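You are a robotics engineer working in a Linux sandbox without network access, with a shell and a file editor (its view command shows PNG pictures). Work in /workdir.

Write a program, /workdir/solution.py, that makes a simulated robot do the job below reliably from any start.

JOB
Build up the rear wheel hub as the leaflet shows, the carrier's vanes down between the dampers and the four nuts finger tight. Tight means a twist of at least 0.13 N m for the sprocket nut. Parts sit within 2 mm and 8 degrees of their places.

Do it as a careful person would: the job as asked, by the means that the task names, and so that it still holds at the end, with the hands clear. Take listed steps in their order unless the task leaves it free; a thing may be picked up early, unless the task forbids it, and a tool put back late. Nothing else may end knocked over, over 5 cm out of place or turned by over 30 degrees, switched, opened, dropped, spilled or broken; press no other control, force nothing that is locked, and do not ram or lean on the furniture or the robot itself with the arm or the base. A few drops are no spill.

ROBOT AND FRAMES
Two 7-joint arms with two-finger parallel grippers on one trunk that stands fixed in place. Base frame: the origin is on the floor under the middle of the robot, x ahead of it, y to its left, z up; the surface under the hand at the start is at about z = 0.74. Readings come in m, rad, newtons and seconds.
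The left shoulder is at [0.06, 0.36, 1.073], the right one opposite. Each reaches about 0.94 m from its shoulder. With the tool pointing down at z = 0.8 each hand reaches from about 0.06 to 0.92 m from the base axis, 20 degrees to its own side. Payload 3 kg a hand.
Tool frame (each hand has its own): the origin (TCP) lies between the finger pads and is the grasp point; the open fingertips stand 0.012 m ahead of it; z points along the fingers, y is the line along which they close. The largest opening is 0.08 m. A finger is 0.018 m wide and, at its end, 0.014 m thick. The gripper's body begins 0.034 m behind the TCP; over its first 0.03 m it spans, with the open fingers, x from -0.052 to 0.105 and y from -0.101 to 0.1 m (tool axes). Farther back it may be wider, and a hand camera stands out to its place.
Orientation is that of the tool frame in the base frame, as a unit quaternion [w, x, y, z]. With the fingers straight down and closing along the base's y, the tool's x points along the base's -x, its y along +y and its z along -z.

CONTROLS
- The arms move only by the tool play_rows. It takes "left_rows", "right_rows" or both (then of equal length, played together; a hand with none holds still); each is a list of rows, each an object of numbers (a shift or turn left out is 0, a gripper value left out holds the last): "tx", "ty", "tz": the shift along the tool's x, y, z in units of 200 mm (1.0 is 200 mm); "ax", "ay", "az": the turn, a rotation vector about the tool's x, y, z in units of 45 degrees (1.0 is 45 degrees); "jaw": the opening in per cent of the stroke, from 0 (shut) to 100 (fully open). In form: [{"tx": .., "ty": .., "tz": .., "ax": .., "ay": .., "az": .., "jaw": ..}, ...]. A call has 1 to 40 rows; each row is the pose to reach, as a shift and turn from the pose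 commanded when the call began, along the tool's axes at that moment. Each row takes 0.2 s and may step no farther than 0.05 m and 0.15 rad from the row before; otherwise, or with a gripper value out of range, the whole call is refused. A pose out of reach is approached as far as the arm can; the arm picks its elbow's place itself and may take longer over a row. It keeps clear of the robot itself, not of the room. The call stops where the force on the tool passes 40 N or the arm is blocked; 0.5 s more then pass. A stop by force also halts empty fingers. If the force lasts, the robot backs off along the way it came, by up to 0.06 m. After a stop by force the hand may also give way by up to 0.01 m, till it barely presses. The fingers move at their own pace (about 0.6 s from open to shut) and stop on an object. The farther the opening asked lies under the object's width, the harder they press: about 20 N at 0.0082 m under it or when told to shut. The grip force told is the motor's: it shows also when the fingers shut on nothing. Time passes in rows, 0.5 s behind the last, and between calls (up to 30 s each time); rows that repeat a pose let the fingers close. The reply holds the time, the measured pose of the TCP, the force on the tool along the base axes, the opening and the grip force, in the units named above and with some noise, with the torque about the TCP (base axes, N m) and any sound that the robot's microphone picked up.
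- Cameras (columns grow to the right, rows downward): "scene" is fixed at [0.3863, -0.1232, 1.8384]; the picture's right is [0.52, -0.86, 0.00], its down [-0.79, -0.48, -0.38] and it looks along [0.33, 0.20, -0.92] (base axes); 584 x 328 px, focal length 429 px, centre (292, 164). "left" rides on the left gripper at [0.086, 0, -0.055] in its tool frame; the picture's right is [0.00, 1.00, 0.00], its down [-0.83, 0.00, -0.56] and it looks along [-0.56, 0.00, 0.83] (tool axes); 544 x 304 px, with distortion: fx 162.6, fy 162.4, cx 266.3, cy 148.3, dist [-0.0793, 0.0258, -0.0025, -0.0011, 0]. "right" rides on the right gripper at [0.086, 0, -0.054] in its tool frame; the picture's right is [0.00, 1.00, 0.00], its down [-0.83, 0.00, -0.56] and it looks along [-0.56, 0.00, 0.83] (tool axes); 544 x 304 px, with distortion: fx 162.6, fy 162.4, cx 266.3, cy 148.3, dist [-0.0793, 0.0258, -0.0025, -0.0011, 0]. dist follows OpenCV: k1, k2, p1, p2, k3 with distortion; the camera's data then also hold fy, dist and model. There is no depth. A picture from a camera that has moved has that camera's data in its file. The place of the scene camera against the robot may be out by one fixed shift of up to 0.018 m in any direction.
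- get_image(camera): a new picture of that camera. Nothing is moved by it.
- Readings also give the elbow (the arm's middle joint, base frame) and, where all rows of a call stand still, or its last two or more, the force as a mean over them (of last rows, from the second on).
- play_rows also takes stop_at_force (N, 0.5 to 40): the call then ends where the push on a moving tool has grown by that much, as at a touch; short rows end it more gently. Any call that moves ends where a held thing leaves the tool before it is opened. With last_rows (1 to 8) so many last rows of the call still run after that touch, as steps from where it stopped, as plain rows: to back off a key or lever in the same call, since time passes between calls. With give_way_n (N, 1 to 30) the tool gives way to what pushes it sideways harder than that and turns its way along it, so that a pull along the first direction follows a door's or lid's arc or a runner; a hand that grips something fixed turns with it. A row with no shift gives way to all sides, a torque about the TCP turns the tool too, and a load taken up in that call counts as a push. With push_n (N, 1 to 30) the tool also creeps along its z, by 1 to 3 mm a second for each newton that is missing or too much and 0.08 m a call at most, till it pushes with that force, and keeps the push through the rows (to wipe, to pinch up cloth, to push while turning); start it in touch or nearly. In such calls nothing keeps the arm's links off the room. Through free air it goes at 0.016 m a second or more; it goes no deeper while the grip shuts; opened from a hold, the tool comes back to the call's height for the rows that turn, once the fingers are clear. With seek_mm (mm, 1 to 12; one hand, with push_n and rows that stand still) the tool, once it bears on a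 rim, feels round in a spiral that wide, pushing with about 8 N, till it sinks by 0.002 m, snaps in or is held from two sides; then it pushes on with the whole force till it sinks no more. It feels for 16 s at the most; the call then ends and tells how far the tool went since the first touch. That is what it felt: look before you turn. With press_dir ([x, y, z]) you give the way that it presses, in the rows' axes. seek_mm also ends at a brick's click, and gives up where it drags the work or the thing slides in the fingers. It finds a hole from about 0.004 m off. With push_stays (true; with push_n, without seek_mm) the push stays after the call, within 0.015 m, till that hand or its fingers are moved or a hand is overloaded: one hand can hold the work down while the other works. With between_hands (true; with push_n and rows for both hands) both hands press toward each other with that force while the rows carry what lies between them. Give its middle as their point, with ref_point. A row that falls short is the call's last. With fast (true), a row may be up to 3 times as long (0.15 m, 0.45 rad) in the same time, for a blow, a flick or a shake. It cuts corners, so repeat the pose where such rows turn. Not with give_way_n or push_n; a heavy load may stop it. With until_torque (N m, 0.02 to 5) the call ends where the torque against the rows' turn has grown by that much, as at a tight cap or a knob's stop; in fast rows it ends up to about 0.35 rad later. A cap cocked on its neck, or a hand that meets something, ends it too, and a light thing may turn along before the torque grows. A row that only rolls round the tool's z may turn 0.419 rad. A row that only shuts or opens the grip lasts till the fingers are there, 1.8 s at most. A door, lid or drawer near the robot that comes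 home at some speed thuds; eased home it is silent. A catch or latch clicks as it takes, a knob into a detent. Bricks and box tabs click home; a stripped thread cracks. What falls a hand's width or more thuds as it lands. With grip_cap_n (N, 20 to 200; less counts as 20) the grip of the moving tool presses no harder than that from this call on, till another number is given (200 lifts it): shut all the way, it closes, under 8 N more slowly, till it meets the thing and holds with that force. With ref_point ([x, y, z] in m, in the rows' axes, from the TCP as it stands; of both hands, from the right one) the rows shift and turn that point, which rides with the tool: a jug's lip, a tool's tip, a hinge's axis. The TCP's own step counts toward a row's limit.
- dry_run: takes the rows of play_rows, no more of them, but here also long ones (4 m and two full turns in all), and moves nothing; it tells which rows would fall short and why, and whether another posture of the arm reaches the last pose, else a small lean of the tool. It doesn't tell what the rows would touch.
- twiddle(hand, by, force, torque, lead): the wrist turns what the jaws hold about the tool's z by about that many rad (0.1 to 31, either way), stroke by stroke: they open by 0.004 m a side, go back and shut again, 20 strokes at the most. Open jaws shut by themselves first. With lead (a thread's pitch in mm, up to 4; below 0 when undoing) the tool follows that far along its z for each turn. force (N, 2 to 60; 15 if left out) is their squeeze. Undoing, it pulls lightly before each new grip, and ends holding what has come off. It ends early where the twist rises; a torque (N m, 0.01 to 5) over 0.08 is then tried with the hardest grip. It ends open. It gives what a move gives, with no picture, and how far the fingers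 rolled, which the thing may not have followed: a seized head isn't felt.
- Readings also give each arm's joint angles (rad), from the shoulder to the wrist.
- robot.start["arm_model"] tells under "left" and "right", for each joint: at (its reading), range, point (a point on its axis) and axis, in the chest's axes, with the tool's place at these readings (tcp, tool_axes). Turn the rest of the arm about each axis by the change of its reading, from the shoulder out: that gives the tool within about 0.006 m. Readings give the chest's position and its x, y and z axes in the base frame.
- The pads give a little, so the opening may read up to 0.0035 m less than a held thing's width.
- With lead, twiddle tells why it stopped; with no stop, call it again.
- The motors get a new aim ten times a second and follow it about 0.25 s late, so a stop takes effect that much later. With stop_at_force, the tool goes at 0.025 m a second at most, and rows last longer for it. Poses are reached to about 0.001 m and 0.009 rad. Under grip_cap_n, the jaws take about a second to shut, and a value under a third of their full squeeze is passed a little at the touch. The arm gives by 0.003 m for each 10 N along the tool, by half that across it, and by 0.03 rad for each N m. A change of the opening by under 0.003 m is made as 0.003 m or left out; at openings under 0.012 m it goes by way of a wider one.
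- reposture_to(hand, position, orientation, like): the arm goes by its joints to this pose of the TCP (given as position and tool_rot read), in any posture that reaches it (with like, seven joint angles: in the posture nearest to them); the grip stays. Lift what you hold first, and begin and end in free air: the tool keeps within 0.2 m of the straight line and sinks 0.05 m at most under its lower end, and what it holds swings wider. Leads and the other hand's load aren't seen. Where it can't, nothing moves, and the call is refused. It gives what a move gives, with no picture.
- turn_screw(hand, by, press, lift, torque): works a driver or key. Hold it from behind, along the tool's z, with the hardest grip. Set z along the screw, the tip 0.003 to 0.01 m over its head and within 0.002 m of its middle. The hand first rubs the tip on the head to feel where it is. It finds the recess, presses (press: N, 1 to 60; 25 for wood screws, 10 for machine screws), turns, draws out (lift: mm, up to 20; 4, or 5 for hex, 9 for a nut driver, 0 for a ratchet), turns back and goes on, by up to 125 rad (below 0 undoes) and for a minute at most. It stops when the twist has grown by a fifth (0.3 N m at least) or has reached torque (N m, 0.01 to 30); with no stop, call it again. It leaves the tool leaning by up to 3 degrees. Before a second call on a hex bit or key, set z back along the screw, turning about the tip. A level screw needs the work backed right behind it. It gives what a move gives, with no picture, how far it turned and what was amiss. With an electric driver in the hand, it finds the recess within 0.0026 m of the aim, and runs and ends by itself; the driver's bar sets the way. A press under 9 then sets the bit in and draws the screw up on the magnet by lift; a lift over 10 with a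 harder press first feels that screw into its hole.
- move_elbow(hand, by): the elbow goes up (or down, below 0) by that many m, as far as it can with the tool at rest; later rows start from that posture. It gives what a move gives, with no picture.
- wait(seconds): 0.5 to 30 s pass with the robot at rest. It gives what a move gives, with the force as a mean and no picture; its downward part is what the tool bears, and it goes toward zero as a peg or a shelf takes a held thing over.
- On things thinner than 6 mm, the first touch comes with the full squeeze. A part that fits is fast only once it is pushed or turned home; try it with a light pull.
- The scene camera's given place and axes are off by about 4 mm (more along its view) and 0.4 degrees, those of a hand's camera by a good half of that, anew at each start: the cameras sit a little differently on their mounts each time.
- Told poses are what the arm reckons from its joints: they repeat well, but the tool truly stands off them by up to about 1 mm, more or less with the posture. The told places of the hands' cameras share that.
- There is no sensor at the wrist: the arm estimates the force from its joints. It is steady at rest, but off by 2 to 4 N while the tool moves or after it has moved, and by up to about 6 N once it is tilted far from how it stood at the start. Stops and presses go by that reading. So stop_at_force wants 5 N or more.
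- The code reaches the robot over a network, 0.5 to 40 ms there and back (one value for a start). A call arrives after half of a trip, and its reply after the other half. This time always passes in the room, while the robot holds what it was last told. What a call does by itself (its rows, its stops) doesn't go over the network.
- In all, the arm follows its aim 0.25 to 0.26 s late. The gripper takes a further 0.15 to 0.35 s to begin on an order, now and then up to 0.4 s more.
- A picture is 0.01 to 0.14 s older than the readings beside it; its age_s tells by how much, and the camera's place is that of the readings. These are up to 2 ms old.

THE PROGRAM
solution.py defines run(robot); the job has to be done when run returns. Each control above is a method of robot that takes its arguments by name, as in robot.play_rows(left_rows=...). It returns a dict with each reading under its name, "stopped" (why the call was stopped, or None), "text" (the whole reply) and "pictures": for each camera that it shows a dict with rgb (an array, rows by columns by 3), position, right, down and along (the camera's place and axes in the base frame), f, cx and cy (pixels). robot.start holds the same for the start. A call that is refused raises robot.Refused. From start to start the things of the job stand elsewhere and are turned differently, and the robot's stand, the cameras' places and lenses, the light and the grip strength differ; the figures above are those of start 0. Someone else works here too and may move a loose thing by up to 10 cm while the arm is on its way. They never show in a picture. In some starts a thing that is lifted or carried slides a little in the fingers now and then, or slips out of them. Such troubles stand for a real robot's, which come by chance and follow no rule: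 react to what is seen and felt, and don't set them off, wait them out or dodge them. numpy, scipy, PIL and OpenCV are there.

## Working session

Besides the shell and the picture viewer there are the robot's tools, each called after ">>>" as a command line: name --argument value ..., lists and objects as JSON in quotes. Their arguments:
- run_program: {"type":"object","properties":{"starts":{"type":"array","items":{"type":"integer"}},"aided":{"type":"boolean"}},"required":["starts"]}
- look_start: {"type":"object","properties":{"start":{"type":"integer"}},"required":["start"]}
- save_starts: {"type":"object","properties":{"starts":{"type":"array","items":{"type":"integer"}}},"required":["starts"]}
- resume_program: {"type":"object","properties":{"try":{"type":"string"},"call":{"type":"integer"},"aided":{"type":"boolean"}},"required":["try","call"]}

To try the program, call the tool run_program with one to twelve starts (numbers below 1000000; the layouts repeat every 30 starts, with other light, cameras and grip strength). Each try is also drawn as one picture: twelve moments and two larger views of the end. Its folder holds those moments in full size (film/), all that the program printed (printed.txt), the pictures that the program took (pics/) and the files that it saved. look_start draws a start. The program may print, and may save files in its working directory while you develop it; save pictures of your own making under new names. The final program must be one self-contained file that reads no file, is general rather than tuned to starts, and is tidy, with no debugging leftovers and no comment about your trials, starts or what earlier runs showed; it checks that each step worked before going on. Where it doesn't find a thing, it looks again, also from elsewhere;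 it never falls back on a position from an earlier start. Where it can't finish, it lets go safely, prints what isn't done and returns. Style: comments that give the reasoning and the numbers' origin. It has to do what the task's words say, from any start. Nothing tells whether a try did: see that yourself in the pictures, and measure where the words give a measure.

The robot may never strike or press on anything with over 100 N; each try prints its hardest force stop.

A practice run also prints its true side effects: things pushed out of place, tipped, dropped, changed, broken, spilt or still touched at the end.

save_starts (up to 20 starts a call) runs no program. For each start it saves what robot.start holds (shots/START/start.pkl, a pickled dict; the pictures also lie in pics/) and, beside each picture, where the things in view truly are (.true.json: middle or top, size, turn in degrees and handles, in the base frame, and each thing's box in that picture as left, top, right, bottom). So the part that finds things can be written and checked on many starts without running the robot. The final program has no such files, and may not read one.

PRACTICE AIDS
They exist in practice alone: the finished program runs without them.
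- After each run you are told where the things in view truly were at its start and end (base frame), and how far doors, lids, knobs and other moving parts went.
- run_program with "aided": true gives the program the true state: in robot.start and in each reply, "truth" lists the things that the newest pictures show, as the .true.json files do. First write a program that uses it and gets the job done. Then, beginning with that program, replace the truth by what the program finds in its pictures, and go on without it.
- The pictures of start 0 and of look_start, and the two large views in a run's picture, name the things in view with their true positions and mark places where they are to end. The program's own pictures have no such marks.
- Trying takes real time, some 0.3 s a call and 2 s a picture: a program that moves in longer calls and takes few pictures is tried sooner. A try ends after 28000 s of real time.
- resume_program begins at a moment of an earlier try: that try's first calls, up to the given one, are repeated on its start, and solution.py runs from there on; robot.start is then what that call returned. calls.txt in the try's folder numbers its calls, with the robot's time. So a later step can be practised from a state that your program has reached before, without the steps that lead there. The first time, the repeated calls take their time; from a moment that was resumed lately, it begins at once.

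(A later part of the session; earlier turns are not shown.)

View /workdir/tmp/a.png

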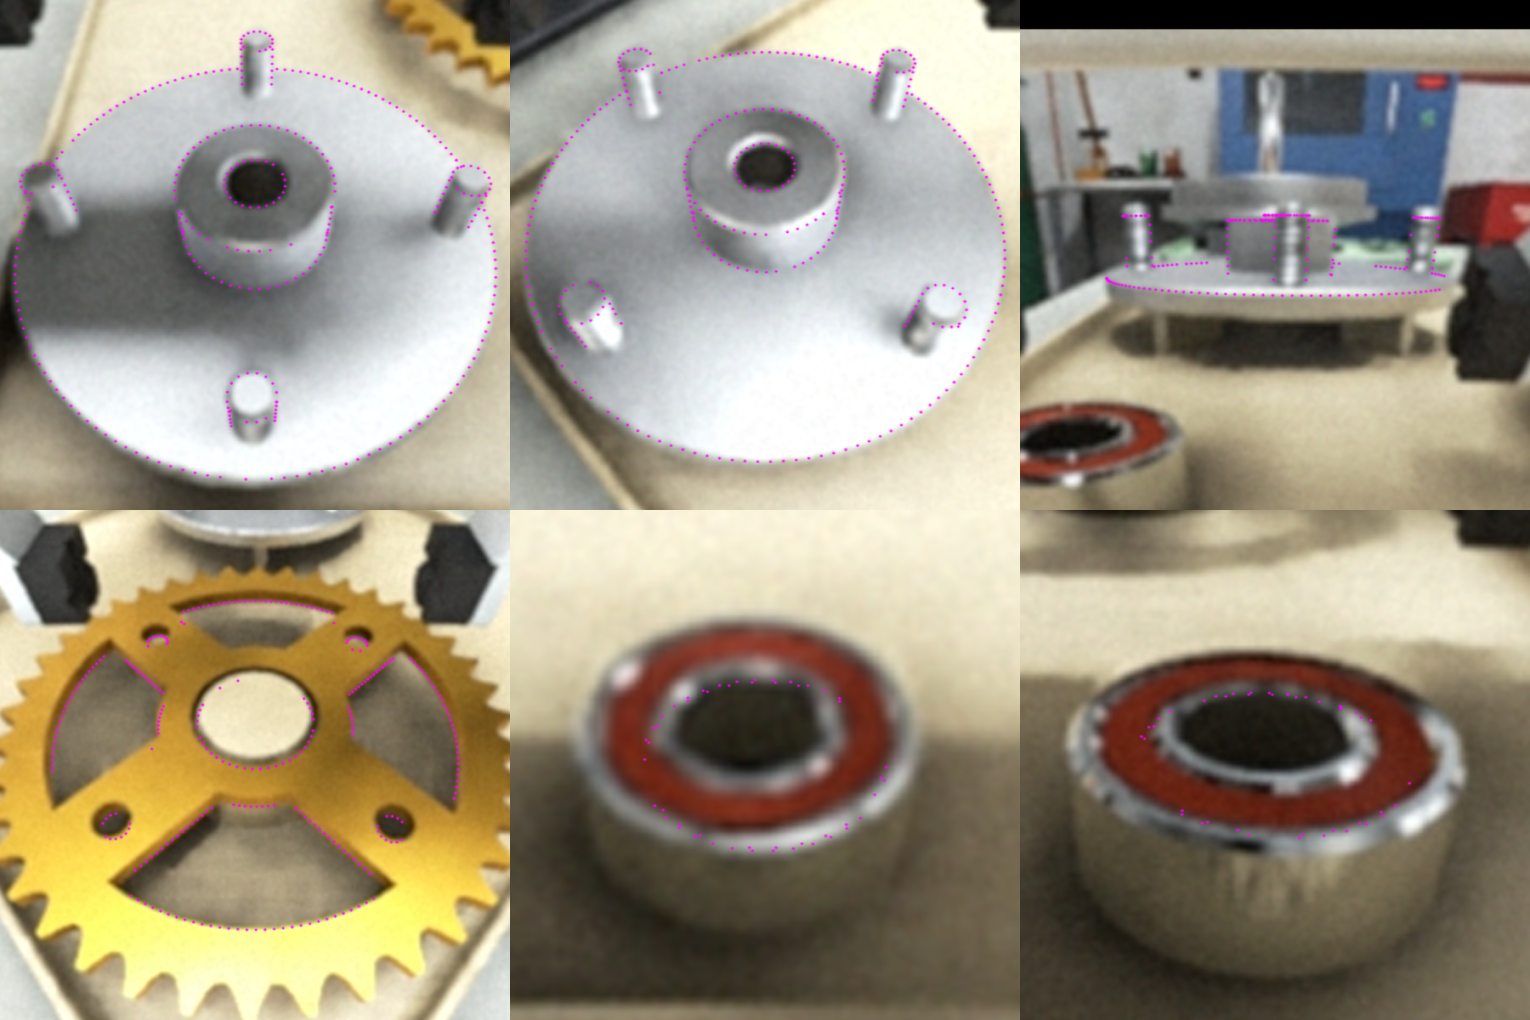

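```bash
cd /workdir; ls; ls dev runs; cat dev/base1.py; cat dev/vis.py
```

```text
dev
pics
runs
shots
solution.py
start0
tmp
dev:
base0.py
base1.py
fit.py
geo2.py
geo3.py
geo_hub.py
kin.py
mont.py
t1.py
t2.py
vis.py

runs:
002_start1
004_start0
005_start0
006_start0
007_start0
008_start0
import math, pickle, time
import numpy as np, cv2
from scipy.spatial.transform import Rotation as Rot

def qR(q):
    return Rot.from_quat([q[1], q[2], q[3], q[0]]).as_matrix()
DOWN = np.array([[-1., 0, 0], [0, 1, 0], [0, 0, -1]])
def Rz(a): return Rot.from_rotvec([0, 0, a]).as_matrix()
def Ry(a): return Rot.from_rotvec([0, a, 0]).as_matrix()
def Rx(a): return Rot.from_rotvec([a, 0, 0]).as_matrix()
def att(yaw, tilt=0): return Rz(yaw) @ Ry(-tilt) @ DOWN
def yaw_of(R): return math.atan2(-R[0, 1], R[1, 1])
class Bot:
    def __init__(s, robot):
        s.r = robot; s.last = robot.start; s.log = []
        s.cmd = {}
        s.yaw = {}
        for h in ('left', 'right'):
            s.cmd[h] = s.pose(h)
            q = s.last[h + '_joint angles']
            est = (q[6] - q[0] - q[2]) if h == 'left' else (q[0] + q[2] - q[6])
            y = yaw_of(s.cmd[h][1]); s.yaw[h] = y + 2 * math.pi * round((est - y) / 2 / math.pi)
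    def pose(s, h):
        return np.array(s.last[h + '_position']), qR(s.last[h + '_tool_rot'])
    def play(s, h, poses, jaw=None, quiet=False, **kw):
        while poses:
            part, poses = poses[:40], poses[40:]
            p0, R0 = s.cmd[h]
            rows = []
            for p, R in part:
                t = R0.T @ (p - p0) / 0.2; a = Rot.from_matrix(R0.T @ R).as_rotvec() / (math.pi / 4)
                row = dict(zip(('tx', 'ty', 'tz', 'ax', 'ay', 'az'), map(float, [*t, *a])))
                if jaw is not None: row['jaw'] = float(jaw / 0.08 * 100)
                rows.append(row)
            s.last = s.r.play_rows(**{h + '_rows': rows}, **kw)
            p1, R1 = s.pose(h)
            far = np.linalg.norm(p1 - p) > 0.004
            s.cmd[h] = (p1, R1) if (s.last['stopped'] or 'push_n' in kw or 'give_way_n' in kw) else (p, R)
            if not quiet: print('mv', h[0], np.round(p, 4), 'err', np.round((p1 - p) * 1000, 1), np.round(Rot.from_matrix(R1 @ R.T).as_rotvec(), 3), 'F', s.last[h+'_force'], 'op', s.last[h+'_opening'], s.last[h+'_grasp_force'], s.last['stopped'], 'q7', s.last[h+'_joint angles'][6], 't', s.last['clock'])
            extra = [l for l in s.last['text'].split('\n') if not l.startswith(('left', 'right', 'chest', 'clock'))]
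            if extra: print('   EXTRA', extra)
            if s.last['stopped']: break
        return s.last
    def move(s, h, p, yaw=None, tilt=None, jaw=None, step=0.04, turn=0.13, hold=1, **kw):
        p0, R0 = s.cmd[h]; p = np.array(p, float)
        y0 = yaw_of(R0); y0 += 2 * math.pi * round((s.yaw[h] - y0) / 2 / math.pi)
        T0 = Rz(-y0) @ R0
        if yaw is None: yaw = y0
        T1 = T0 if tilt is None else att(0, tilt)
        rv = Rot.from_matrix(T1 @ T0.T).as_rotvec()
        n = max(1, math.ceil(np.linalg.norm(p - p0) / step), math.ceil(math.hypot(np.linalg.norm(rv), yaw - y0) / turn))
        poses = [(p0 + (p - p0) * i / n, Rz(y0 + (yaw - y0) * i / n) @ Rot.from_rotvec(rv * i / n).as_matrix() @ T0) for i in range(1, n + 1)]
        poses += [poses[-1]] * hold
        s.yaw[h] = yaw
        m = max(1, int(2.9 / max(abs(yaw - y0) / n, 1e-6)))
        for i in range(0, len(poses), m):
            r = s.play(h, poses[i:i + m], jaw, **kw)
            if r['stopped']: break
        return r
    def by(s, h, d, **kw):
        return s.move(h, s.cmd[h][0] + np.array(d), **kw)
    def jaw(s, h, w, **kw):
        return s.play(h, [s.cmd[h]], w, **kw)
    def snap(s, cam, tag=''):
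        rep = s.r.get_image(camera=cam)
        pic = rep['pictures'][cam]
        s.truth = rep.get('truth')
        s.log.append(dict(tag=tag, cam=cam, pic=pic, truth=s.truth, last={k: v for k, v in s.last.items() if k != 'pictures'}))
        return pic
    def true(s, name):
        return [t for t in s.truth if name in t['name']]
    def save(s):
        pickle.dump(s.log, open('log.pkl', 'wb'))
import pickle, json, numpy as np, cv2
from scipy.spatial.transform import Rotation as Rot
def qR(q): return Rot.from_quat([q[1], q[2], q[3], q[0]]).as_matrix()
def loadpic(f):
    d=json.load(open(f.replace('.png','.json')))
    d={k:(np.array(v) if isinstance(v,list) else v) for k,v in d.items()}
    d['rgb']=cv2.imread(f)[:,:,::-1].copy()
    return d
def proj(c,P):
    P=np.asarray(P,float); d=P-c['position']
    z=d@c['along']; z=np.where(z>1e-4,z,np.nan); x=d@c['right']/z; y=d@c['down']/z
    if 'dist' in c:
        k1,k2,p1,p2,k3=c['dist']; r2=x*x+y*y; r2=np.where(r2<6,r2,np.nan); g=1+k1*r2+k2*r2*r2+k3*r2**3
        x,y=x*g+2*p1*x*y+p2*(r2+2*x*x), y*g+p1*(r2+2*y*y)+2*p2*x*y
    return np.stack([c['cx']+c['f']*x,c['cy']+c.get('fy',c['f'])*y],-1)
def ray(c,uv):
    uv=np.asarray(uv,float)
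    K=np.array([[c['f'],0,c['cx']],[0,c.get('fy',c['f']),c['cy']],[0,0,1]])
    n=cv2.undistortPointsIter(uv.reshape(-1,1,2),K,np.array(c.get('dist',[0,0,0,0,0]),float),None,None,(3,50,1e-8)).reshape(uv.shape)
    return n[...,:1]*c['right']+n[...,1:]*c['down']+c['along']
def atz(c,uv,z):
    r=ray(c,uv); return c['position']+r*((z-c['position'][2])/r[...,2:])
def sample(c,P):
    uv=np.nan_to_num(proj(c,P),nan=-10).astype(np.float32)
    return cv2.remap(c['rgb'],uv[...,0],uv[...,1],cv2.INTER_CUBIC)
def plane(c,o,u,v,half,res):
    n=int(2*half/res); t=(np.arange(n)-(n-1)/2)*res
    P=np.array(o)+t[None,:,None]*np.array(u)+t[:,None,None]*np.array(v)
    return sample(c,P)
def top(c,o,half,res): return plane(c,o,[0,-1,0],[-1,0,0],half,res)
def grid(im,res,step=0.01):
    im=im.copy(); n=im.shape[0]; o=im.copy()
    k=int(n*res/2/step)
    for i in range(-k,k+1):
        p=int(round((n-1)/2+i*step/res)); col=(255,0,0) if i==0 else (0,200,255)
        cv2.line(o,(p,0),(p,n),col,1); cv2.line(o,(0,p),(n,p),col,1)
    return cv2.addWeighted(im,0.7,o,0.3,0)
def tile(ims,cols):
    ims=list(ims)
    while len(ims)%cols: ims.append(np.zeros_like(ims[0]))
    return np.vstack([np.hstack(ims[i:i+cols]) for i in range(0,len(ims),cols)])
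def show(f,im): cv2.imwrite(f,im[:,:,::-1])
```

```bash
cd /workdir; cat dev/fit.py; cat dev/geo_hub.py; cat dev/geo2.py; cat dev/geo3.py; cat dev/mont.py
```

```text
import math, numpy as np, cv2
from scipy.spatial.transform import Rotation as Rot
def Rz(a): return Rot.from_rotvec([0, 0, a]).as_matrix()
class View:
    def __init__(s, pic, dp=(0,0,0), dr=(0,0,0)):
        C = np.stack([pic['right'], pic['down'], pic['along']], 1)
        u, _, vt = np.linalg.svd(C); C = u @ vt
        s.pos = np.array(pic['position']) + C @ np.array(dp)
        s.C = C @ Rot.from_rotvec(dr).as_matrix()
        s.K = np.array([[pic['f'], 0, pic['cx']], [0, pic.get('fy', pic['f']), pic['cy']], [0, 0, 1]])
        s.dist = np.array(pic.get('dist', [0] * 5), float)
        s.rgb = pic['rgb']; s.img = cv2.GaussianBlur(pic['rgb'].astype(np.float32), (0, 0), 0.5)
    def proj(s, P):
        q = (P - s.pos) @ s.C
        z = np.maximum(q[..., 2], 1e-4); x = q[..., 0] / z; y = q[..., 1] / z
        k1, k2, p1, p2, k3 = s.dist; r2 = np.minimum(x * x + y * y, 6); g = 1 + r2 * (k1 + r2 * (k2 + r2 * k3))
        x, y = x * g + 2 * p1 * x * y + p2 * (r2 + 2 * x * x), y * g + p1 * (r2 + 2 * y * y) + 2 * p2 * x * y
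        return np.stack([s.K[0, 2] + s.K[0, 0] * x, s.K[1, 2] + s.K[1, 1] * y], -1)
def seg(a, b, step=0.002, trim=0.001):
    a, b = np.array(a, float), np.array(b, float); L = np.linalg.norm(b - a); d = (b - a) / L
    n = max(2, int(round(L / step))) if not isinstance(step, int) else step
    t = np.linspace(trim, L - trim, n)
    return np.hstack([a + t[:, None] * d, np.tile(d, (n, 1))])
def ring(r, z, c=(0, 0), n=None, a0=0, a1=2 * math.pi):
    n = n or max(16, int(r * (a1 - a0) / 0.002))
    a = a0 + (np.arange(n) + 0.5) / n * (a1 - a0)
    return np.stack([c[0] + r * np.cos(a), c[1] + r * np.sin(a), z + 0 * a, -np.sin(a), np.cos(a), 0 * a], 1)
def turned(E, a):
    R = Rz(a); return np.hstack([E[:, :3] @ R.T, E[:, 3:] @ R.T])
def prism(poly, z0, z1):
    p = np.array(poly, float); e = np.roll(p, -1, 0) - p
    n = np.stack([e[:, 1], -e[:, 0]], 1); n /= np.linalg.norm(n, axis=1)[:, None]
    if ((p - p.mean(0)) * n).sum() < 0: n = -n
    return np.vstack([np.hstack([n, np.zeros((len(p), 1)), (n * p).sum(1)[:, None]]), [0, 0, 1, z1], [0, 0, -1, -z0]])
def gon(r, n=24, c=(0, 0), a0=0):
    a = a0 + np.arange(n) * 2 * math.pi / n
    return np.stack([c[0] + r * np.cos(a), c[1] + r * np.sin(a)], 1)
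def rot2(p, a): return np.array(p) @ Rz(a)[:2, :2].T
def moved(S, R, t):
    n = S[:, :3] @ R.T; return np.hstack([n, (S[:, 3] + n @ t)[:, None]])
def hidden(P, eye, solids, shrink=0.0004):
    out = np.zeros(len(P), bool); D = eye - P
    for S in solids:
        num = S[:, 3] - shrink - P @ S[:, :3].T; den = D @ S[:, :3].T
        den = np.where(abs(den) < 1e-12, 1e-12, den); t = num / den
        out |= np.maximum(np.where(den < 0, t, -1e9).max(1), 0) < np.minimum(np.where(den > 0, t, 1e9).min(1), 1)
    return out
def search(v, P, T, w):
    uv = v.proj(P); t = v.proj(P + 1e-4 * T) - uv; t /= np.linalg.norm(t, axis=1)[:, None] + 1e-12
    n = np.stack([-t[:, 1], t[:, 0]], 1)
    k = int(w / 0.5) + 2; s = np.arange(-k, k + 1) * 0.5
    prof = 0
    for o in (-0.7, 0, 0.7):
        q = (uv[:, None] + s[None, :, None] * n[:, None] + o * t[:, None]).astype(np.float32)
        prof = prof + cv2.remap(v.img, q[..., 0], q[..., 1], cv2.INTER_CUBIC, borderMode=cv2.BORDER_REPLICATE) / 3
    g = np.linalg.norm(prof[:, 2:] - prof[:, :-2], axis=2) / 1.732; s = s[1:-1]
    peak = (g[:, 1:-1] >= g[:, :-2]) & (g[:, 1:-1] > g[:, 2:])
    sc = np.where(peak, np.sqrt(g[:, 1:-1]) * np.exp(-0.5 * (s[1:-1] / (0.8 * w)) ** 2), 0)
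    i = sc.argmax(1) + 1; j = np.arange(len(P))
    a, b, c = g[j, i - 1], g[j, i], g[j, i + 1]
    d = s[i] + 0.5 * 0.5 * (a - c) / np.minimum(a - 2 * b + c, -1e-6)
    ok = (sc.max(1) > 0) & (uv[:, 0] > 3) & (uv[:, 0] < v.img.shape[1] - 4) & (uv[:, 1] > 3) & (uv[:, 1] < v.img.shape[0] - 18)
    d = np.where(ok, d, 0)
    return uv + d[:, None] * n, n, np.where(ok, b, 0)
def draw(v, P, s=4, box=None, meas=None):
    im = cv2.resize(v.rgb, None, fx=s, fy=s, interpolation=cv2.INTER_CUBIC)
    uv = (v.proj(P) + 0.5) * s - 0.5
    for p in uv: cv2.circle(im, (int(p[0] * 16), int(p[1] * 16)), 16, (255, 0, 255), -1, cv2.LINE_AA, 4)
    if box is None:
        c = (uv.min(0) + uv.max(0)) / 2
        box = c
    M = np.float32([[-1, 0, box[0] + 300], [0, -1, box[1] + 300]])
    return cv2.warpAffine(im, M, (600, 600))
from scipy.spatial import ConvexHull
def plain(E): return np.hstack([E, np.zeros((len(E), 6))])
def outline(poly_list, counts=None, step=0.002):
    """loops: list of (poly, z) with equal vertex count, bottom to top; silhouette edges"""
    V = np.array([np.hstack([np.array(p, float), np.full((len(p), 1), z)]) for p, z in poly_list]); L, n = V.shape[:2]
    cen = V.reshape(-1, 3).mean(0)
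    def face(l, i):
        if l < 0: return np.array([0, 0, -1.])
        if l >= L - 1: return np.array([0, 0, 1.])
        a, b, c = V[l, i % n], V[l, (i + 1) % n], V[l + 1, i % n]
        f = np.cross(b - a, c - a); f /= np.linalg.norm(f)
        return f if f @ (a - cen) > 0 else -f
    E = []; S = [np.r_[0, 0, -1, -V[0, 0, 2]], np.r_[0, 0, 1, V[-1, 0, 2]]]
    for l in range(L):
        for i in range(n):
            e = seg(V[l, i], V[l, (i + 1) % n], counts[0], 0.15 * np.linalg.norm(V[l, i] - V[l, (i + 1) % n]))
            E.append(np.hstack([e, np.tile(np.r_[face(l - 1, i), face(l, i)], (len(e), 1))]))
            if l < L - 1:
                S.append(np.r_[face(l, i), face(l, i) @ V[l, i]])
                e = seg(V[l, i], V[l + 1, i], counts[1] if l == 0 else 2, 0.15 * np.linalg.norm(V[l, i] - V[l + 1, i]))
                E.append(np.hstack([e, np.tile(np.r_[face(l, i - 1), face(l, i)], (len(e), 1))]))
    return np.vstack(E), np.array(S)
def soft(r, c): return np.sign(r) * c * np.sqrt(np.log1p((r / c) ** 2))
def visible(E, R, t, eye, solids):
    P = E[:, :3] @ R.T + t; e = (eye - t) @ R - E[:, :3]
    sil = (e * E[:, 6:9]).sum(1) * (e * E[:, 9:12]).sum(1) <= 0
    return sil & ~hidden(P, eye, solids)
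def fingers(view_tool_R, view_tool_p, w):
    S = []
    for sg in (1, -1):
        S.append(moved(prism([[-0.011, sg * (w / 2 - 0.002)], [0.011, sg * (w / 2 - 0.002)], [0.011, sg * (w / 2 + 0.03)], [-0.011, sg * (w / 2 + 0.03)]], -0.04, 0.012), view_tool_R, view_tool_p))
    return S
from scipy.optimize import least_squares
from vis import qR, tile, show
def bundle(entries, objs, G, fixed=(), mount=None, ws=(3, 3, 2, 2, 1.5, 1.2), use=None):
    """objs: list of (builder, x,y,z,yaw,[view idx])"""
    keys = [k for k in G if k not in fixed]; nk = len(keys); no = len(objs); nv = len(entries)
    x = np.r_[[G[k] for k in keys], np.zeros(4 * no), np.zeros(6) if mount is None else mount, np.zeros(3 * nv)]
    base = [View(e['pic']) for e in entries]; C0 = [v.C.copy() for v in base]; P0 = [v.pos.copy() for v in base]
    cache = {}
    def state(x):
        g = dict(G); g.update(zip(keys, x[:nk])); po = x[nk:nk + 4 * no].reshape(-1, 4); m = x[nk + 4 * no:nk + 4 * no + 6]; pv = x[nk + 4 * no + 6:].reshape(-1, 3)
        for v, C, P, d in zip(base, C0, P0, pv):
            v.pos = P + C @ m[:3] / 1000 + d / 1000; v.C = C @ Rot.from_rotvec(m[3:] / 1000).as_matrix()
        key = tuple(x[:nk])
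        if key not in cache:
            if len(cache) > 200: cache.clear()
            cache[key] = {b: b({k: v / 1000 for k, v in g.items()}) for b in {o[0] for o in objs}}
        ms = cache[key]
        return g, po, m, pv, [(ms[o[0]], Rz(math.radians(o[4] + p[3])), np.array(o[1:4]) + p[:3] / 1000) for o, p in zip(objs, po)]
    for w in ws:
        g, po, m, pv, placed = state(x); obs = []
        sol = [moved(s, R, t) for (E, S), R, t in placed for s in S]
        for vi, (v, e) in enumerate(zip(base, entries)):
            h = e['cam']; fs = fingers(qR(e['last'][h + '_tool_rot']), np.array(e['last'][h + '_position']), e['last'][h + '_opening'])
            for oi, ((E, S), R, t) in enumerate(placed):
                if vi not in objs[oi][5]: continue
                ok = visible(E, R, t, v.pos, sol + fs)
                mm, n, st = search(v, E[:, :3] @ R.T + t, E[:, 3:6] @ R.T, w); ok &= st > 3
                obs.append((vi, oi, ok, mm[ok], n[ok], np.sqrt(np.minimum(st[ok], 15) / 15)))
        def res(x):
            g, po, m, pv, placed = state(x); out = []
            for vi, oi, ok, mm, n, wt in obs:
                (E, S), R, t = placed[oi]
                out.append(soft(((base[vi].proj(E[ok, :3] @ R.T + t) - mm) * n).sum(1) * wt, 0.2 * w))
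            m0 = 0 if mount is None else mount
            return np.concatenate(out + [(m - m0) * (np.r_[0.3, 0.3, 0.3, 0.1, 0.1, 0.1] if mount is None else 10), pv.ravel() * 3, po.ravel() * 0.1, [(g[k] - G[k]) * 0.2 for k in keys]])
        r = least_squares(res, x, max_nfev=4); x = r.x
    g, po, m, pv, placed = state(x)
    print({k: round(float(v), 2) for k, v in g.items()}, 'med', np.median(abs(r.fun)).round(3))
    for o, p in zip(objs, po): print(o[0].__name__, np.round(np.array(o[1:4]) * 1000 + p[:3], 2), round(o[4] + p[3], 2))
    print('mount', m.round(2), 'view shifts', pv.round(2).tolist())
    ims = {}
    for vi, oi, ok, mm, n, wt in obs:
        (E, S), R, t = placed[oi]
        if ok.sum(): ims[vi, oi] = (base[vi], E[ok, :3] @ R.T + t)
    return ims
import sys,pickle; sys.path.insert(0,'dev')
from fit import *
from vis import tile, show
from scipy.optimize import least_squares
log=pickle.load(open('runs/008_start0/log.pkl','rb'))
pics=[e['pic'] for e in log if e['tag']=='hub']
G=dict(ain=29.5,aout=58.5,w=6,rb=17.8,rrim=67.5,rf=73,zf=-18,half=80,zp=-56,wl=5,zl=-8,zfl=-14,zb=-8,l0=33,l1=60)
def hub(g,zt=0):
    g={k:v/1000 for k,v in g.items()}; c,s=math.cos(math.pi/8),math.sin(math.pi/8); E=[];S=[]
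    def wall(a,t): return (a-t*s)/c
    w=g['w']/2
    Q=[]
    for sg in (1,-1):
        for z in (0,g['zfl']):
            for a,nn in ((g['ain'],10),(g['aout'],20)):
                Q.append(seg([wall(a,w),sg*w,z],[a/c*0.7071,sg*a/c*0.7071,z],nn,0.002 if z==0 else 0.004))
            Q.append(seg([wall(g['ain'],w),sg*w,z],[wall(g['aout'],w),sg*w,z],14,0.002))
        Q.append(turned(seg([0.036,sg*g['wl']/2,g['zl']],[0.056,sg*g['wl']/2,g['zl']],10),math.pi/4))
        Q.append(turned(seg([0.036,sg*g['wl']/2,g['zfl']],[0.056,sg*g['wl']/2,g['zfl']],10),math.pi/4))
    Q.append(seg([g['half'],-g['half'],g['zp']],[g['half'],g['half'],g['zp']],40,0.004))
    Q=np.vstack(Q)
    E=[turned(Q,k*math.pi/2) for k in range(4)]+[ring(g['rb'],0,n=50),ring(g['rb'],g['zb'],n=50),ring(g['rrim'],0,n=150),ring(g['rf'],g['zf'],n=150)]
    ri,ro=g['ain']/c,g['aout']/c
    for k in range(8):
        a=k*math.pi/4
        S.append(prism(rot2([[ro,0],[g['rrim'],0],[g['rrim']*c,g['rrim']*s],[g['rrim']*.7071,g['rrim']*.7071],[ro*.7071,ro*.7071]],a),g['zf'],0))
        S.append(prism(rot2([[g['rb'],0],[ri,0],[ri*.7071,ri*.7071],[g['rb']*.7071,g['rb']*.7071]],a)*[1,1],g['zf'],0))
        ww,zz=(w,0) if k%2==0 else (g['wl']/2,g['zl'])
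        S.append(prism(rot2([[0.03,-ww],[0.064,-ww],[0.064,ww],[0.03,ww]],a),g['zf'],zz))
    S.append(prism(gon(g['rf']),g['zf']-0.006,g['zf'])); S.append(prism(gon(0.009),-0.02,0.061))
    return np.vstack(E),S
def soft(r,c): return np.sign(r)*c*np.sqrt(np.log1p((r/c)**2))
keys=[k for k in G if k not in('l0','l1')]
def unpack(x):
    g=dict(G); g.update(zip(keys,x[:len(keys)])); return g,x[len(keys):].reshape(-1,6)
def world(E,p):
    R=Rot.from_rotvec(p[3:]/100).as_matrix()@Rz(math.radians(1)); t=np.array([0.68,0.063,0.8065])+p[:3]/1000
    return E[:,:3]@R.T+t,E[:,3:]@R.T,R,t
x=np.r_[[G[k] for k in keys],np.zeros(6*len(pics))]
vs=[View(p) for p in pics]
for w in (3,3,2,2,1.5,1.5,1.2,1.2):
    g,ps=unpack(x);E,S=hub(g);obs=[]
    for v,p in zip(vs,ps):
        P,T,R,t=world(E,p); vis=~hidden(P,v.pos,[moved(s,R,t) for s in S])
        m,n,st=search(v,P,T,w); ok=vis&(st>3)
        obs.append((ok,m[ok],n[ok],np.sqrt(np.minimum(st[ok],15)/15)))
    def res(x):
        g,ps=unpack(x);E,S=hub(g);out=[]
        for v,p,(ok,m,n,wt) in zip(vs,ps,obs):
            out.append(soft(((v.proj(world(E[ok],p)[0])-m)*n).sum(1)*wt,0.2*w))
        dev=ps-ps.mean(0)
        return np.concatenate(out+[[(g['half']-80)*3],(ps[:,:3]*0.3).ravel(),(ps[:,3:]*1).ravel(),[(g[k]-G[k])*0.2 for k in keys]])
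    r=least_squares(res,x,max_nfev=5,diff_step=None); x=r.x
g,ps=unpack(x)
print({k:round(v,2) for k,v in g.items()}, np.median(abs(r.fun)))
for v,p in zip(vs,ps):
    a=math.atan2(-v.C[0,0],v.C[1,0]); 
    print('yaw %4.0f'%math.degrees(a),'pos',np.round(p[:3],2),'rot mrad',np.round(p[3:]*10,1),'in tool',np.round(Rz(-a)@p[:3],2),np.round(Rz(-a)@p[3:]*10,1))
E,S=hub(g);ims=[]
for v,p in list(zip(vs,ps))[1:5:3]:
    P,T,R,t=world(E,p); vis=~hidden(P,v.pos,[moved(s,R,t) for s in S]); ims.append(cv2.resize(draw(v,P[vis],4),None,fx=1.4,fy=1.4))
show('tmp/a.png',tile(ims,2))
import sys,pickle; sys.path.insert(0,'dev')
from fit import *
log=pickle.load(open('runs/008_start0/log.pkl','rb'))
def damper(g):
    def tr(ci,co,cs): return [[-g['L']/2+ci,-g['wi']/2+cs-ci*0.414],[g['L']/2-co,-g['wo']/2+cs+co*0.414],[g['L']/2-co,g['wo']/2-cs-co*0.414],[-g['L']/2+ci,g['wi']/2-cs+ci*0.414]]
    E,S=outline([(tr(0,0,0),0),(tr(0,0,0),g['h']-g['cz']),(tr(g['ci'],g['co'],g['cs']),g['h'])],(10,8)); return E,[S]
def nut(g):
    p=gon(g['af']/2/math.cos(math.pi/6),6); E,S=outline([(p,0),(p,g['nh'])],(4,4))
    return np.vstack([E,plain(ring(g['nr'],g['nh'],n=24))]),[S]
def washer(g):
    E,S=outline([(gon(g['wr'],32),0),(gon(g['wr'],32),g['wh'])],(2,2)); 
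    return np.vstack([plain(ring(g['wr'],g['wh'],n=40)),plain(ring(g['wb'],g['wh'],n=24))]),[S]
from vis import atz
ent=log[8:18]
c=log[13]['pic']
def px(u,v): return np.array([543-(150+(u-561)/2.3),303-((v-561)/2.3)])
for uv in ((658,905),(801,886),(1037,938)): print(atz(c,px(*uv),0.755))
N=[atz(c,px(*uv),0.755) for uv in ((658,905),(801,886),(1037,938))]
G=dict(L=28,wi=16,wo=39,h=24,cz=3,ci=2.8,co=2.8,cs=3,af=17,nh=11,nr=5,wr=11,wb=5.4,wh=3)
objs=[(damper,.695,.311,.744,7,[0,1,2,3,4]),(damper,.695,.379,.744,-6,[0,1,2,3]),(damper,.695,.243,.744,-2,[0,1,3,4]),(damper,.627,.311,.744,7,[0,1,2]),
 (washer,.825,.315,.752,0,[5,6,7,8,9]),(washer,.825,.375,.752,0,[6,7,8,9]),(washer,.825,.255,.752,0,[7,8,9]),(nut,N[0][0],N[0][1],.744,30,[5,6,7]),(nut,N[1][0],N[1][1],.744,0,[5,6,7]),(nut,N[2][0],N[2][1],.744,10,[5,6,7])]
ims=bundle(ent,objs,G,fixed=('wh',),ws=(4,4,4,3,3,2,2,1.5,1.2))
out=[draw(*ims[k],8) for k in [(0,0),(1,0),(2,0),(5,7),(6,8),(7,9)]]
show('tmp/a.png',tile(out,3))
import sys,pickle; sys.path.insert(0,'dev')
from fit import *
log=pickle.load(open('runs/008_start0/log.pkl','rb'))
def cyl(r,z0,z1,c=(0,0),n=24,k=(2,6)):
    return outline([(gon(r,n,c),z0),(gon(r,n,c),z1)],k)
def carrier(g):
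    E=[plain(ring(g['cr'],0,n=150)),plain(ring(g['br'],g['bh'],n=50)),plain(ring(g['br'],0,n=50)),plain(ring(g['bb'],g['bh'],n=24))];S=[]
    e,s=cyl(g['br'],0,g['bh'],n=48);S.append(s);E.append(e[abs(e[:,5])>0.5])
    e,s=cyl(g['cr'],-g['ct'],0,n=60);S.append(s)
    for k in range(4):
        c=rot2([g['sr'],0],k*math.pi/2); e,s=cyl(g['st'],0,g['sh'],c);S.append(s);E.append(e[abs(e[:,5])>0.5]);E.append(plain(ring(g['st'],g['sh'],c,n=16)))
    return np.vstack(E),S
def sprocket(g):
    w=g['sw']/2;Q=[]
    for sg in(1,-1): Q.append(seg([0.031,sg*w,0],[0.06,sg*w,0],16))
    Q+=[ring(g['ri'],0,n=8,a0=math.radians(33),a1=math.radians(57)),ring(g['ro'],0,n=30,a0=math.radians(16),a1=math.radians(74)),ring(g['hr'],0,(g['hs'],0),n=16)]
    Q=np.vstack(Q)
    return plain(np.vstack([turned(Q,k*math.pi/2) for k in range(4)]+[ring(g['sb'],0,n=50)])),[]
def bearing(g):
    return plain(np.vstack([ring(g['r1'],0,n=40),ring(g['r2'],0,n=30)])),[]
ent=log[23:36]
G=dict(cr=67,br=20,bh=20,bb=8,ct=8,sr=55,st=5,sh=22,sw=28,ri=30,ro=65,hr=5.5,hs=55,sb=20.5,r1=15.5,r2=10)
objs=[(carrier,.676,-.152,.768,0,[0,1,2,3,11]),(sprocket,.805,-.284,.770,0,[4,5,6,7]),(bearing,.635,-.308,.758,0,[8,9,10,11,12])]
ims=bundle(ent,objs,G,fixed=('ct',),ws=(6,5,4,4,3,3,2,2,1.5,1.2))
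out=[draw(*ims[k],s) for k,s in [((0,0),4),((1,0),4),((11,0),4),((5,1),3),((8,2),8),((12,2),5)]]
show('tmp/a.png',cv2.resize(tile(out,3),None,fx=.85,fy=.85,interpolation=cv2.INTER_AREA))
import sys,cv2,numpy as np
# usage: mont.py out cols scale rot files...
out,cols,scale,rot=sys.argv[1],int(sys.argv[2]),float(sys.argv[3]),int(sys.argv[4])
ims=[]
for f in sys.argv[5:]:
    im=cv2.imread(f)
    if rot and 'scene' not in f: im=im[::-1,::-1]
    im=cv2.resize(im,(int(544*scale),int(304*scale)),interpolation=cv2.INTER_CUBIC)
    cv2.putText(im,f.split('/')[-1],(4,14),0,0.5,(0,255,255),1)
    ims.append(im)
while len(ims)%cols: ims.append(np.zeros_like(ims[0]))
cv2.imwrite(out,np.vstack([np.hstack(ims[i:i+cols]) for i in range(0,len(ims),cols)]))
```

View /workdir/start0/pics/000_scene.png

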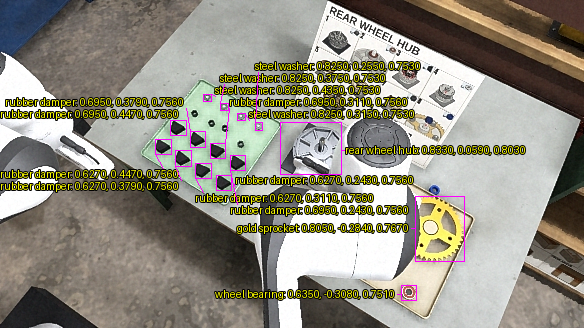

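```bash
cd /workdir; cat solution.py | tail -60; ls runs/008_start0 runs/008_start0/pics | head -70; cat runs/008_start0/calls.txt | head -40; cat dev/kin.py; ls tmp pics
```

```text
        return [t for t in s.truth if name in t['name']]
    def save(s):
        pickle.dump(s.log, open('log.pkl', 'wb'))
def run(robot):
    b = Bot(robot)
    try:
        body(b, robot)
    finally:
        b.save()
def sync(b, h): b.cmd[h] = b.pose(h)
def body(b, robot):
    b.by('left', [0, 0, 0.08], jaw=0.014); sync(b, 'left')
    b.move('left', [0.63, 0.063, 0.9], 0, 0, jaw=0.08); sync(b, 'left')
    H = np.array([0.68, 0.063, 0])
    for deg in (67.5, 22.5, -22.5, -67.5, -112.5, -157.5, -202.5, -247.5):
        a = math.radians(deg)
        b.move('left', H + [-0.055 * math.cos(a), -0.055 * math.sin(a), 0.86], a, 0, hold=2)
        print(b.last['left_joint angles'], b.last["left joints allow a turn about the tool's z of"])
        b.snap('left', 'hub'); sync(b, 'left')
    # small steps
    for d in [(0.3, 0, 0)] * 4 + [(-0.3, 0, 0)] * 4 + [(0, 0.5, 0)] * 3 + [(0, -0.5, 0)] * 3 + [(0, 0, 0)] * 3:
        b.by('left', np.array(d) / 1000, hold=1)
    b.by('left', [0, 0, 0.05])
    for deg in (-180, -135, -90, -45, 0):
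        b.move('left', [0.695, 0.311, 0.80], math.radians(deg), 0, hold=2); sync(b, 'left')
        b.snap('left', 'damper')
    for deg in (0, -90, -180):
        b.move('left', [0.785, 0.315, 0.79], math.radians(deg), 0, hold=2); sync(b, 'left')
        b.snap('left', 'nut')
    b.move('left', [0.825, 0.315, 0.78], -math.pi, 0, hold=2); sync(b, 'left')
    b.snap('left', 'washer')
    b.move('left', [0.825, 0.315, 0.78], -math.pi / 2, 0, hold=2); sync(b, 'left')
    b.snap('left', 'washer')
    b.by('left', [0, 0, 0.05])
    b.move('left', [0.80, 0.56, 0.80], 0, 0, hold=2); sync(b, 'left')
    for w in (0.08, 0.06, 0.04, 0.02, 0.0):
        b.jaw('left', w); b.snap('left', 'fingers')
    b.move('left', [0.6, 0.45, 0.95], 0, 0, jaw=0.08)
    b.move('right', [0.676, -0.152, 0.9], 0, 0, jaw=0.08); sync(b, 'right')
    for deg in (0, 45, 90, 180):
        b.move('right', [0.676, -0.152, 0.845], math.radians(deg), 0, hold=2); sync(b, 'right')
        b.snap('right', 'carrier')
    for deg in (180, 135, 90, 45):
        b.move('right', [0.805, -0.284, 0.82], math.radians(deg), 0, hold=2); sync(b, 'right')
        b.snap('right', 'sprocket')
    for deg in (0, 90, 135):
        b.move('right', [0.635, -0.308, 0.785], math.radians(deg), 0, hold=2); sync(b, 'right')
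        b.snap('right', 'bearing')
    b.move('right', [0.66, -0.29, 0.775], math.radians(90), 0.4, hold=2); sync(b, 'right')
    b.snap('right', 'carrier side')
    b.move('right', [0.68, -0.3, 0.775], math.radians(0), 0.4, hold=2); sync(b, 'right')
    b.snap('right', 'sprocket side')
    b.by('right', [0, 0, 0.08])
    b.move('right', [0.90, -0.254, 0.83], 0, 0.4, hold=2); sync(b, 'right')
    b.snap('right', 'collar')
    b.move('right', [0.912, -0.254, 0.78], 0, 0.35, hold=2, stop_at_force=8); sync(b, 'right')
    b.snap('right', 'collar')
    b.by('right', [-0.05, 0, 0.08])
    b.move('right', [0.6, -0.4, 0.95], 0, 0)
    b.move('left', [0.68, 0.063, 0.90], 0, 0, jaw=0.08); sync(b, 'left')
runs/008_start0:
calls.txt
film
film.png
log.pkl
pics
printed.txt
solution.py

runs/008_start0/pics:
032_left.json
032_left.png
037_left.json
037_left.png
040_left.json
040_left.png
042_left.json
042_left.png
045_left.json
045_left.png
047_left.json
047_left.png
049_left.json
049_left.png
052_left.json
052_left.png
054_left.json
054_left.png
078_left.json
078_left.png
080_left.json
080_left.png
082_left.json
082_left.png
085_left.json
085_left.png
087_left.json
087_left.png
089_left.json
089_left.png
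092_left.json
092_left.png
094_left.json
094_left.png
096_left.json
096_left.png
099_left.json
099_left.png
104_left.json
104_left.png
106_left.json
106_left.png
108_left.json
108_left.png
110_left.json
110_left.png
112_left.json
112_left.png
117_right.json
117_right.png
120_right.json
120_right.png
122_right.json
122_right.png
124_right.json
124_right.png
127_right.json
127_right.png
129_right.json
129_right.png
1 2.2 s play_rows
2 5.2 s play_rows
3 7.5 s play_rows
4 7.5 s get_image
5 9.8 s play_rows
6 9.8 s get_image
7 11.0 s play_rows
8 12.1 s play_rows
9 13.2 s play_rows
10 14.3 s play_rows
11 15.5 s play_rows
12 16.6 s play_rows
13 17.7 s play_rows
14 18.8 s play_rows
15 20.0 s play_rows
16 21.1 s play_rows
17 22.2 s play_rows
18 23.3 s play_rows
19 24.5 s play_rows
20 24.5 s get_image
21 30.6 s play_rows
22 30.6 s get_image
23 31.8 s play_rows
24 33.7 s play_rows
25 34.8 s play_rows
26 34.8 s get_image
27 36.0 s play_rows
28 37.3 s play_rows
29 40.3 s play_rows
30 40.3 s get_image
31 42.8 s play_rows
32 42.8 s get_image
33 45.9 s play_rows
34 45.9 s get_image
35 48.2 s play_rows
36 48.3 s get_image
37 50.6 s play_rows
38 50.6 s get_image
39 53.0 s play_rows
40 53.0 s get_image
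import pickle, numpy as np
from scipy.spatial.transform import Rotation as Rot
def qR(q): return Rot.from_quat([q[1], q[2], q[3], q[0]]).as_matrix()
for s in range(30):
    d=pickle.load(open(f'shots/{s}/start.pkl','rb'))
    out=f'{s:2d} chest {d["chest position"]} '
    for h in ['left','right']:
        p=np.array(d[h+'_position']);R=qR(d[h+'_tool_rot']);c=d['pictures'][h]
        out+=f'| {h[0]} p={np.round(p,2)} cam={np.round(R.T@(c["position"]-p)*1000,1)} al={np.round(R.T@c["along"],3)} f={c["f"]} {c["cx"]} {c["cy"]} {c["dist"][:2]} {c["model"]} {c["rgb"].shape[:2]}'
    print(out)
pics:

tmp:
a.png
b.png
m0.png
m1.png
m2.png
```

```bash
cd /workdir; P=runs/008_start0/pics; python dev/mont.py tmp/m0.png 3 1.15 1 $P/037_left.png $P/078_left.png $P/087_left.png $P/089_left.png $P/096_left.png $P/104_left.png $P/110_left.png $P/117_right.png $P/127_right.png; ls $P | grep png | tail -22; cat shots/0/pics/*scene.true.json 2>/dev/null | head -c 2500; ls shots/0 shots/0/pics
```

```text
096_left.png
099_left.png
104_left.png
106_left.png
108_left.png
110_left.png
112_left.png
117_right.png
120_right.png
122_right.png
124_right.png
127_right.png
129_right.png
131_right.png
134_right.png
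136_right.png
138_right.png
141_right.png
143_right.png
145_right.png
149_right.png
151_right.png
{"time_s": 0.0, "things": [{"name": "rear wheel hub", "centre": [0.833, 0.059, 0.803], "size": [0.16, 0.16, 0.126], "yaw": -89.0, "tilt": 0, "foot_top_z": [0.74, 0.866], "box": [280, 122, 341, 174]}, {"name": "wheel bearing", "centre": [0.635, -0.308, 0.751], "size": [0.035, 0.035, 0.014], "yaw": -4.0, "tilt": 0, "foot_top_z": [0.744, 0.758], "box": [401, 285, 416, 300]}, {"name": "rubber damper", "centre": [0.627, 0.447, 0.756], "size": [0.028, 0.039, 0.024], "yaw": 0.0, "tilt": 0, "foot_top_z": [0.744, 0.768], "box": [155, 139, 171, 154]}, {"name": "rubber damper", "centre": [0.627, 0.379, 0.756], "size": [0.028, 0.039, 0.024], "yaw": -6.0, "tilt": 0, "foot_top_z": [0.744, 0.768], "box": [175, 150, 191, 166]}, {"name": "rubber damper", "centre": [0.627, 0.311, 0.756], "size": [0.028, 0.039, 0.024], "yaw": 7.0, "tilt": 0, "foot_top_z": [0.744, 0.768], "box": [195, 163, 211, 178]}, {"name": "rubber damper", "centre": [0.627, 0.243, 0.756], "size": [0.028, 0.039, 0.024], "yaw": -2.0, "tilt": 0, "foot_top_z": [0.744, 0.768], "box": [216, 175, 231, 190]}, {"name": "rubber damper", "centre": [0.695, 0.447, 0.756], "size": [0.028, 0.039, 0.024], "yaw": 0.0, "tilt": 0, "foot_top_z": [0.744, 0.768], "box": [170, 120, 186, 135]}, {"name": "rubber damper", "centre": [0.695, 0.379, 0.756], "size": [0.028, 0.039, 0.024], "yaw": -6.0, "tilt": 0, "foot_top_z": [0.744, 0.768], "box": [190, 131, 205, 147]}, {"name": "rubber damper", "centre": [0.695, 0.311, 0.756], "size": [0.028, 0.039, 0.024], "yaw": 7.0, "tilt": 0, "foot_top_z": [0.744, 0.768], "box": [210, 143, 225, 158]}, {"name": "rubber damper", "centre": [0.695, 0.243, 0.756], "size": [0.028, 0.039, 0.024], "yaw": -2.0, "tilt": 0,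 "foot_top_z": [0.744, 0.768], "box": [230, 155, 245, 170]}, {"name": "sprocket carrier", "centre": [0.676, -0.152, 0.767], "size": [0.134, 0.134, 0.046], "yaw": -90.0, "tilt": 0, "foot_top_z": [0.744, 0.79]}, {"name": "gold sprocket", "centre": [0.805, -0.284, 0.767], "size": [0.169, 0.169, 0.006], "yaw": -90.0, "tilt": 0, "foot_top_z": [0.764, 0.77], "box": [415, 196, 464, 261]}, {"name": "steel washer", "centre": [0.825, 0.435, 0.753], "size": [0.022, 0.022, 0.003], "yaw": -90.0, "tilt": 0, "foot_top_z": [0.752, 0.755], "box": [203, 94, 211, 101]}, {"name": "steel washer", "centre": [0.825, 0.375, 0.753], "size": [0.022, 0.022, 0.003], "yaw": -90.0, "tilt": 0, "foot_top_z": [0.752, 0.755], "box": [220, 103, 228, 110]}, {"name": "steel washer", "centre": [0.825, 0.315, 0.753], "size": shots/0:
pics
start.pkl

shots/0/pics:
000_left.json
000_left.png
000_left.true.json
000_right.json
000_right.png
000_right.true.json
000_scene.json
000_scene.png
000_scene.true.json
```

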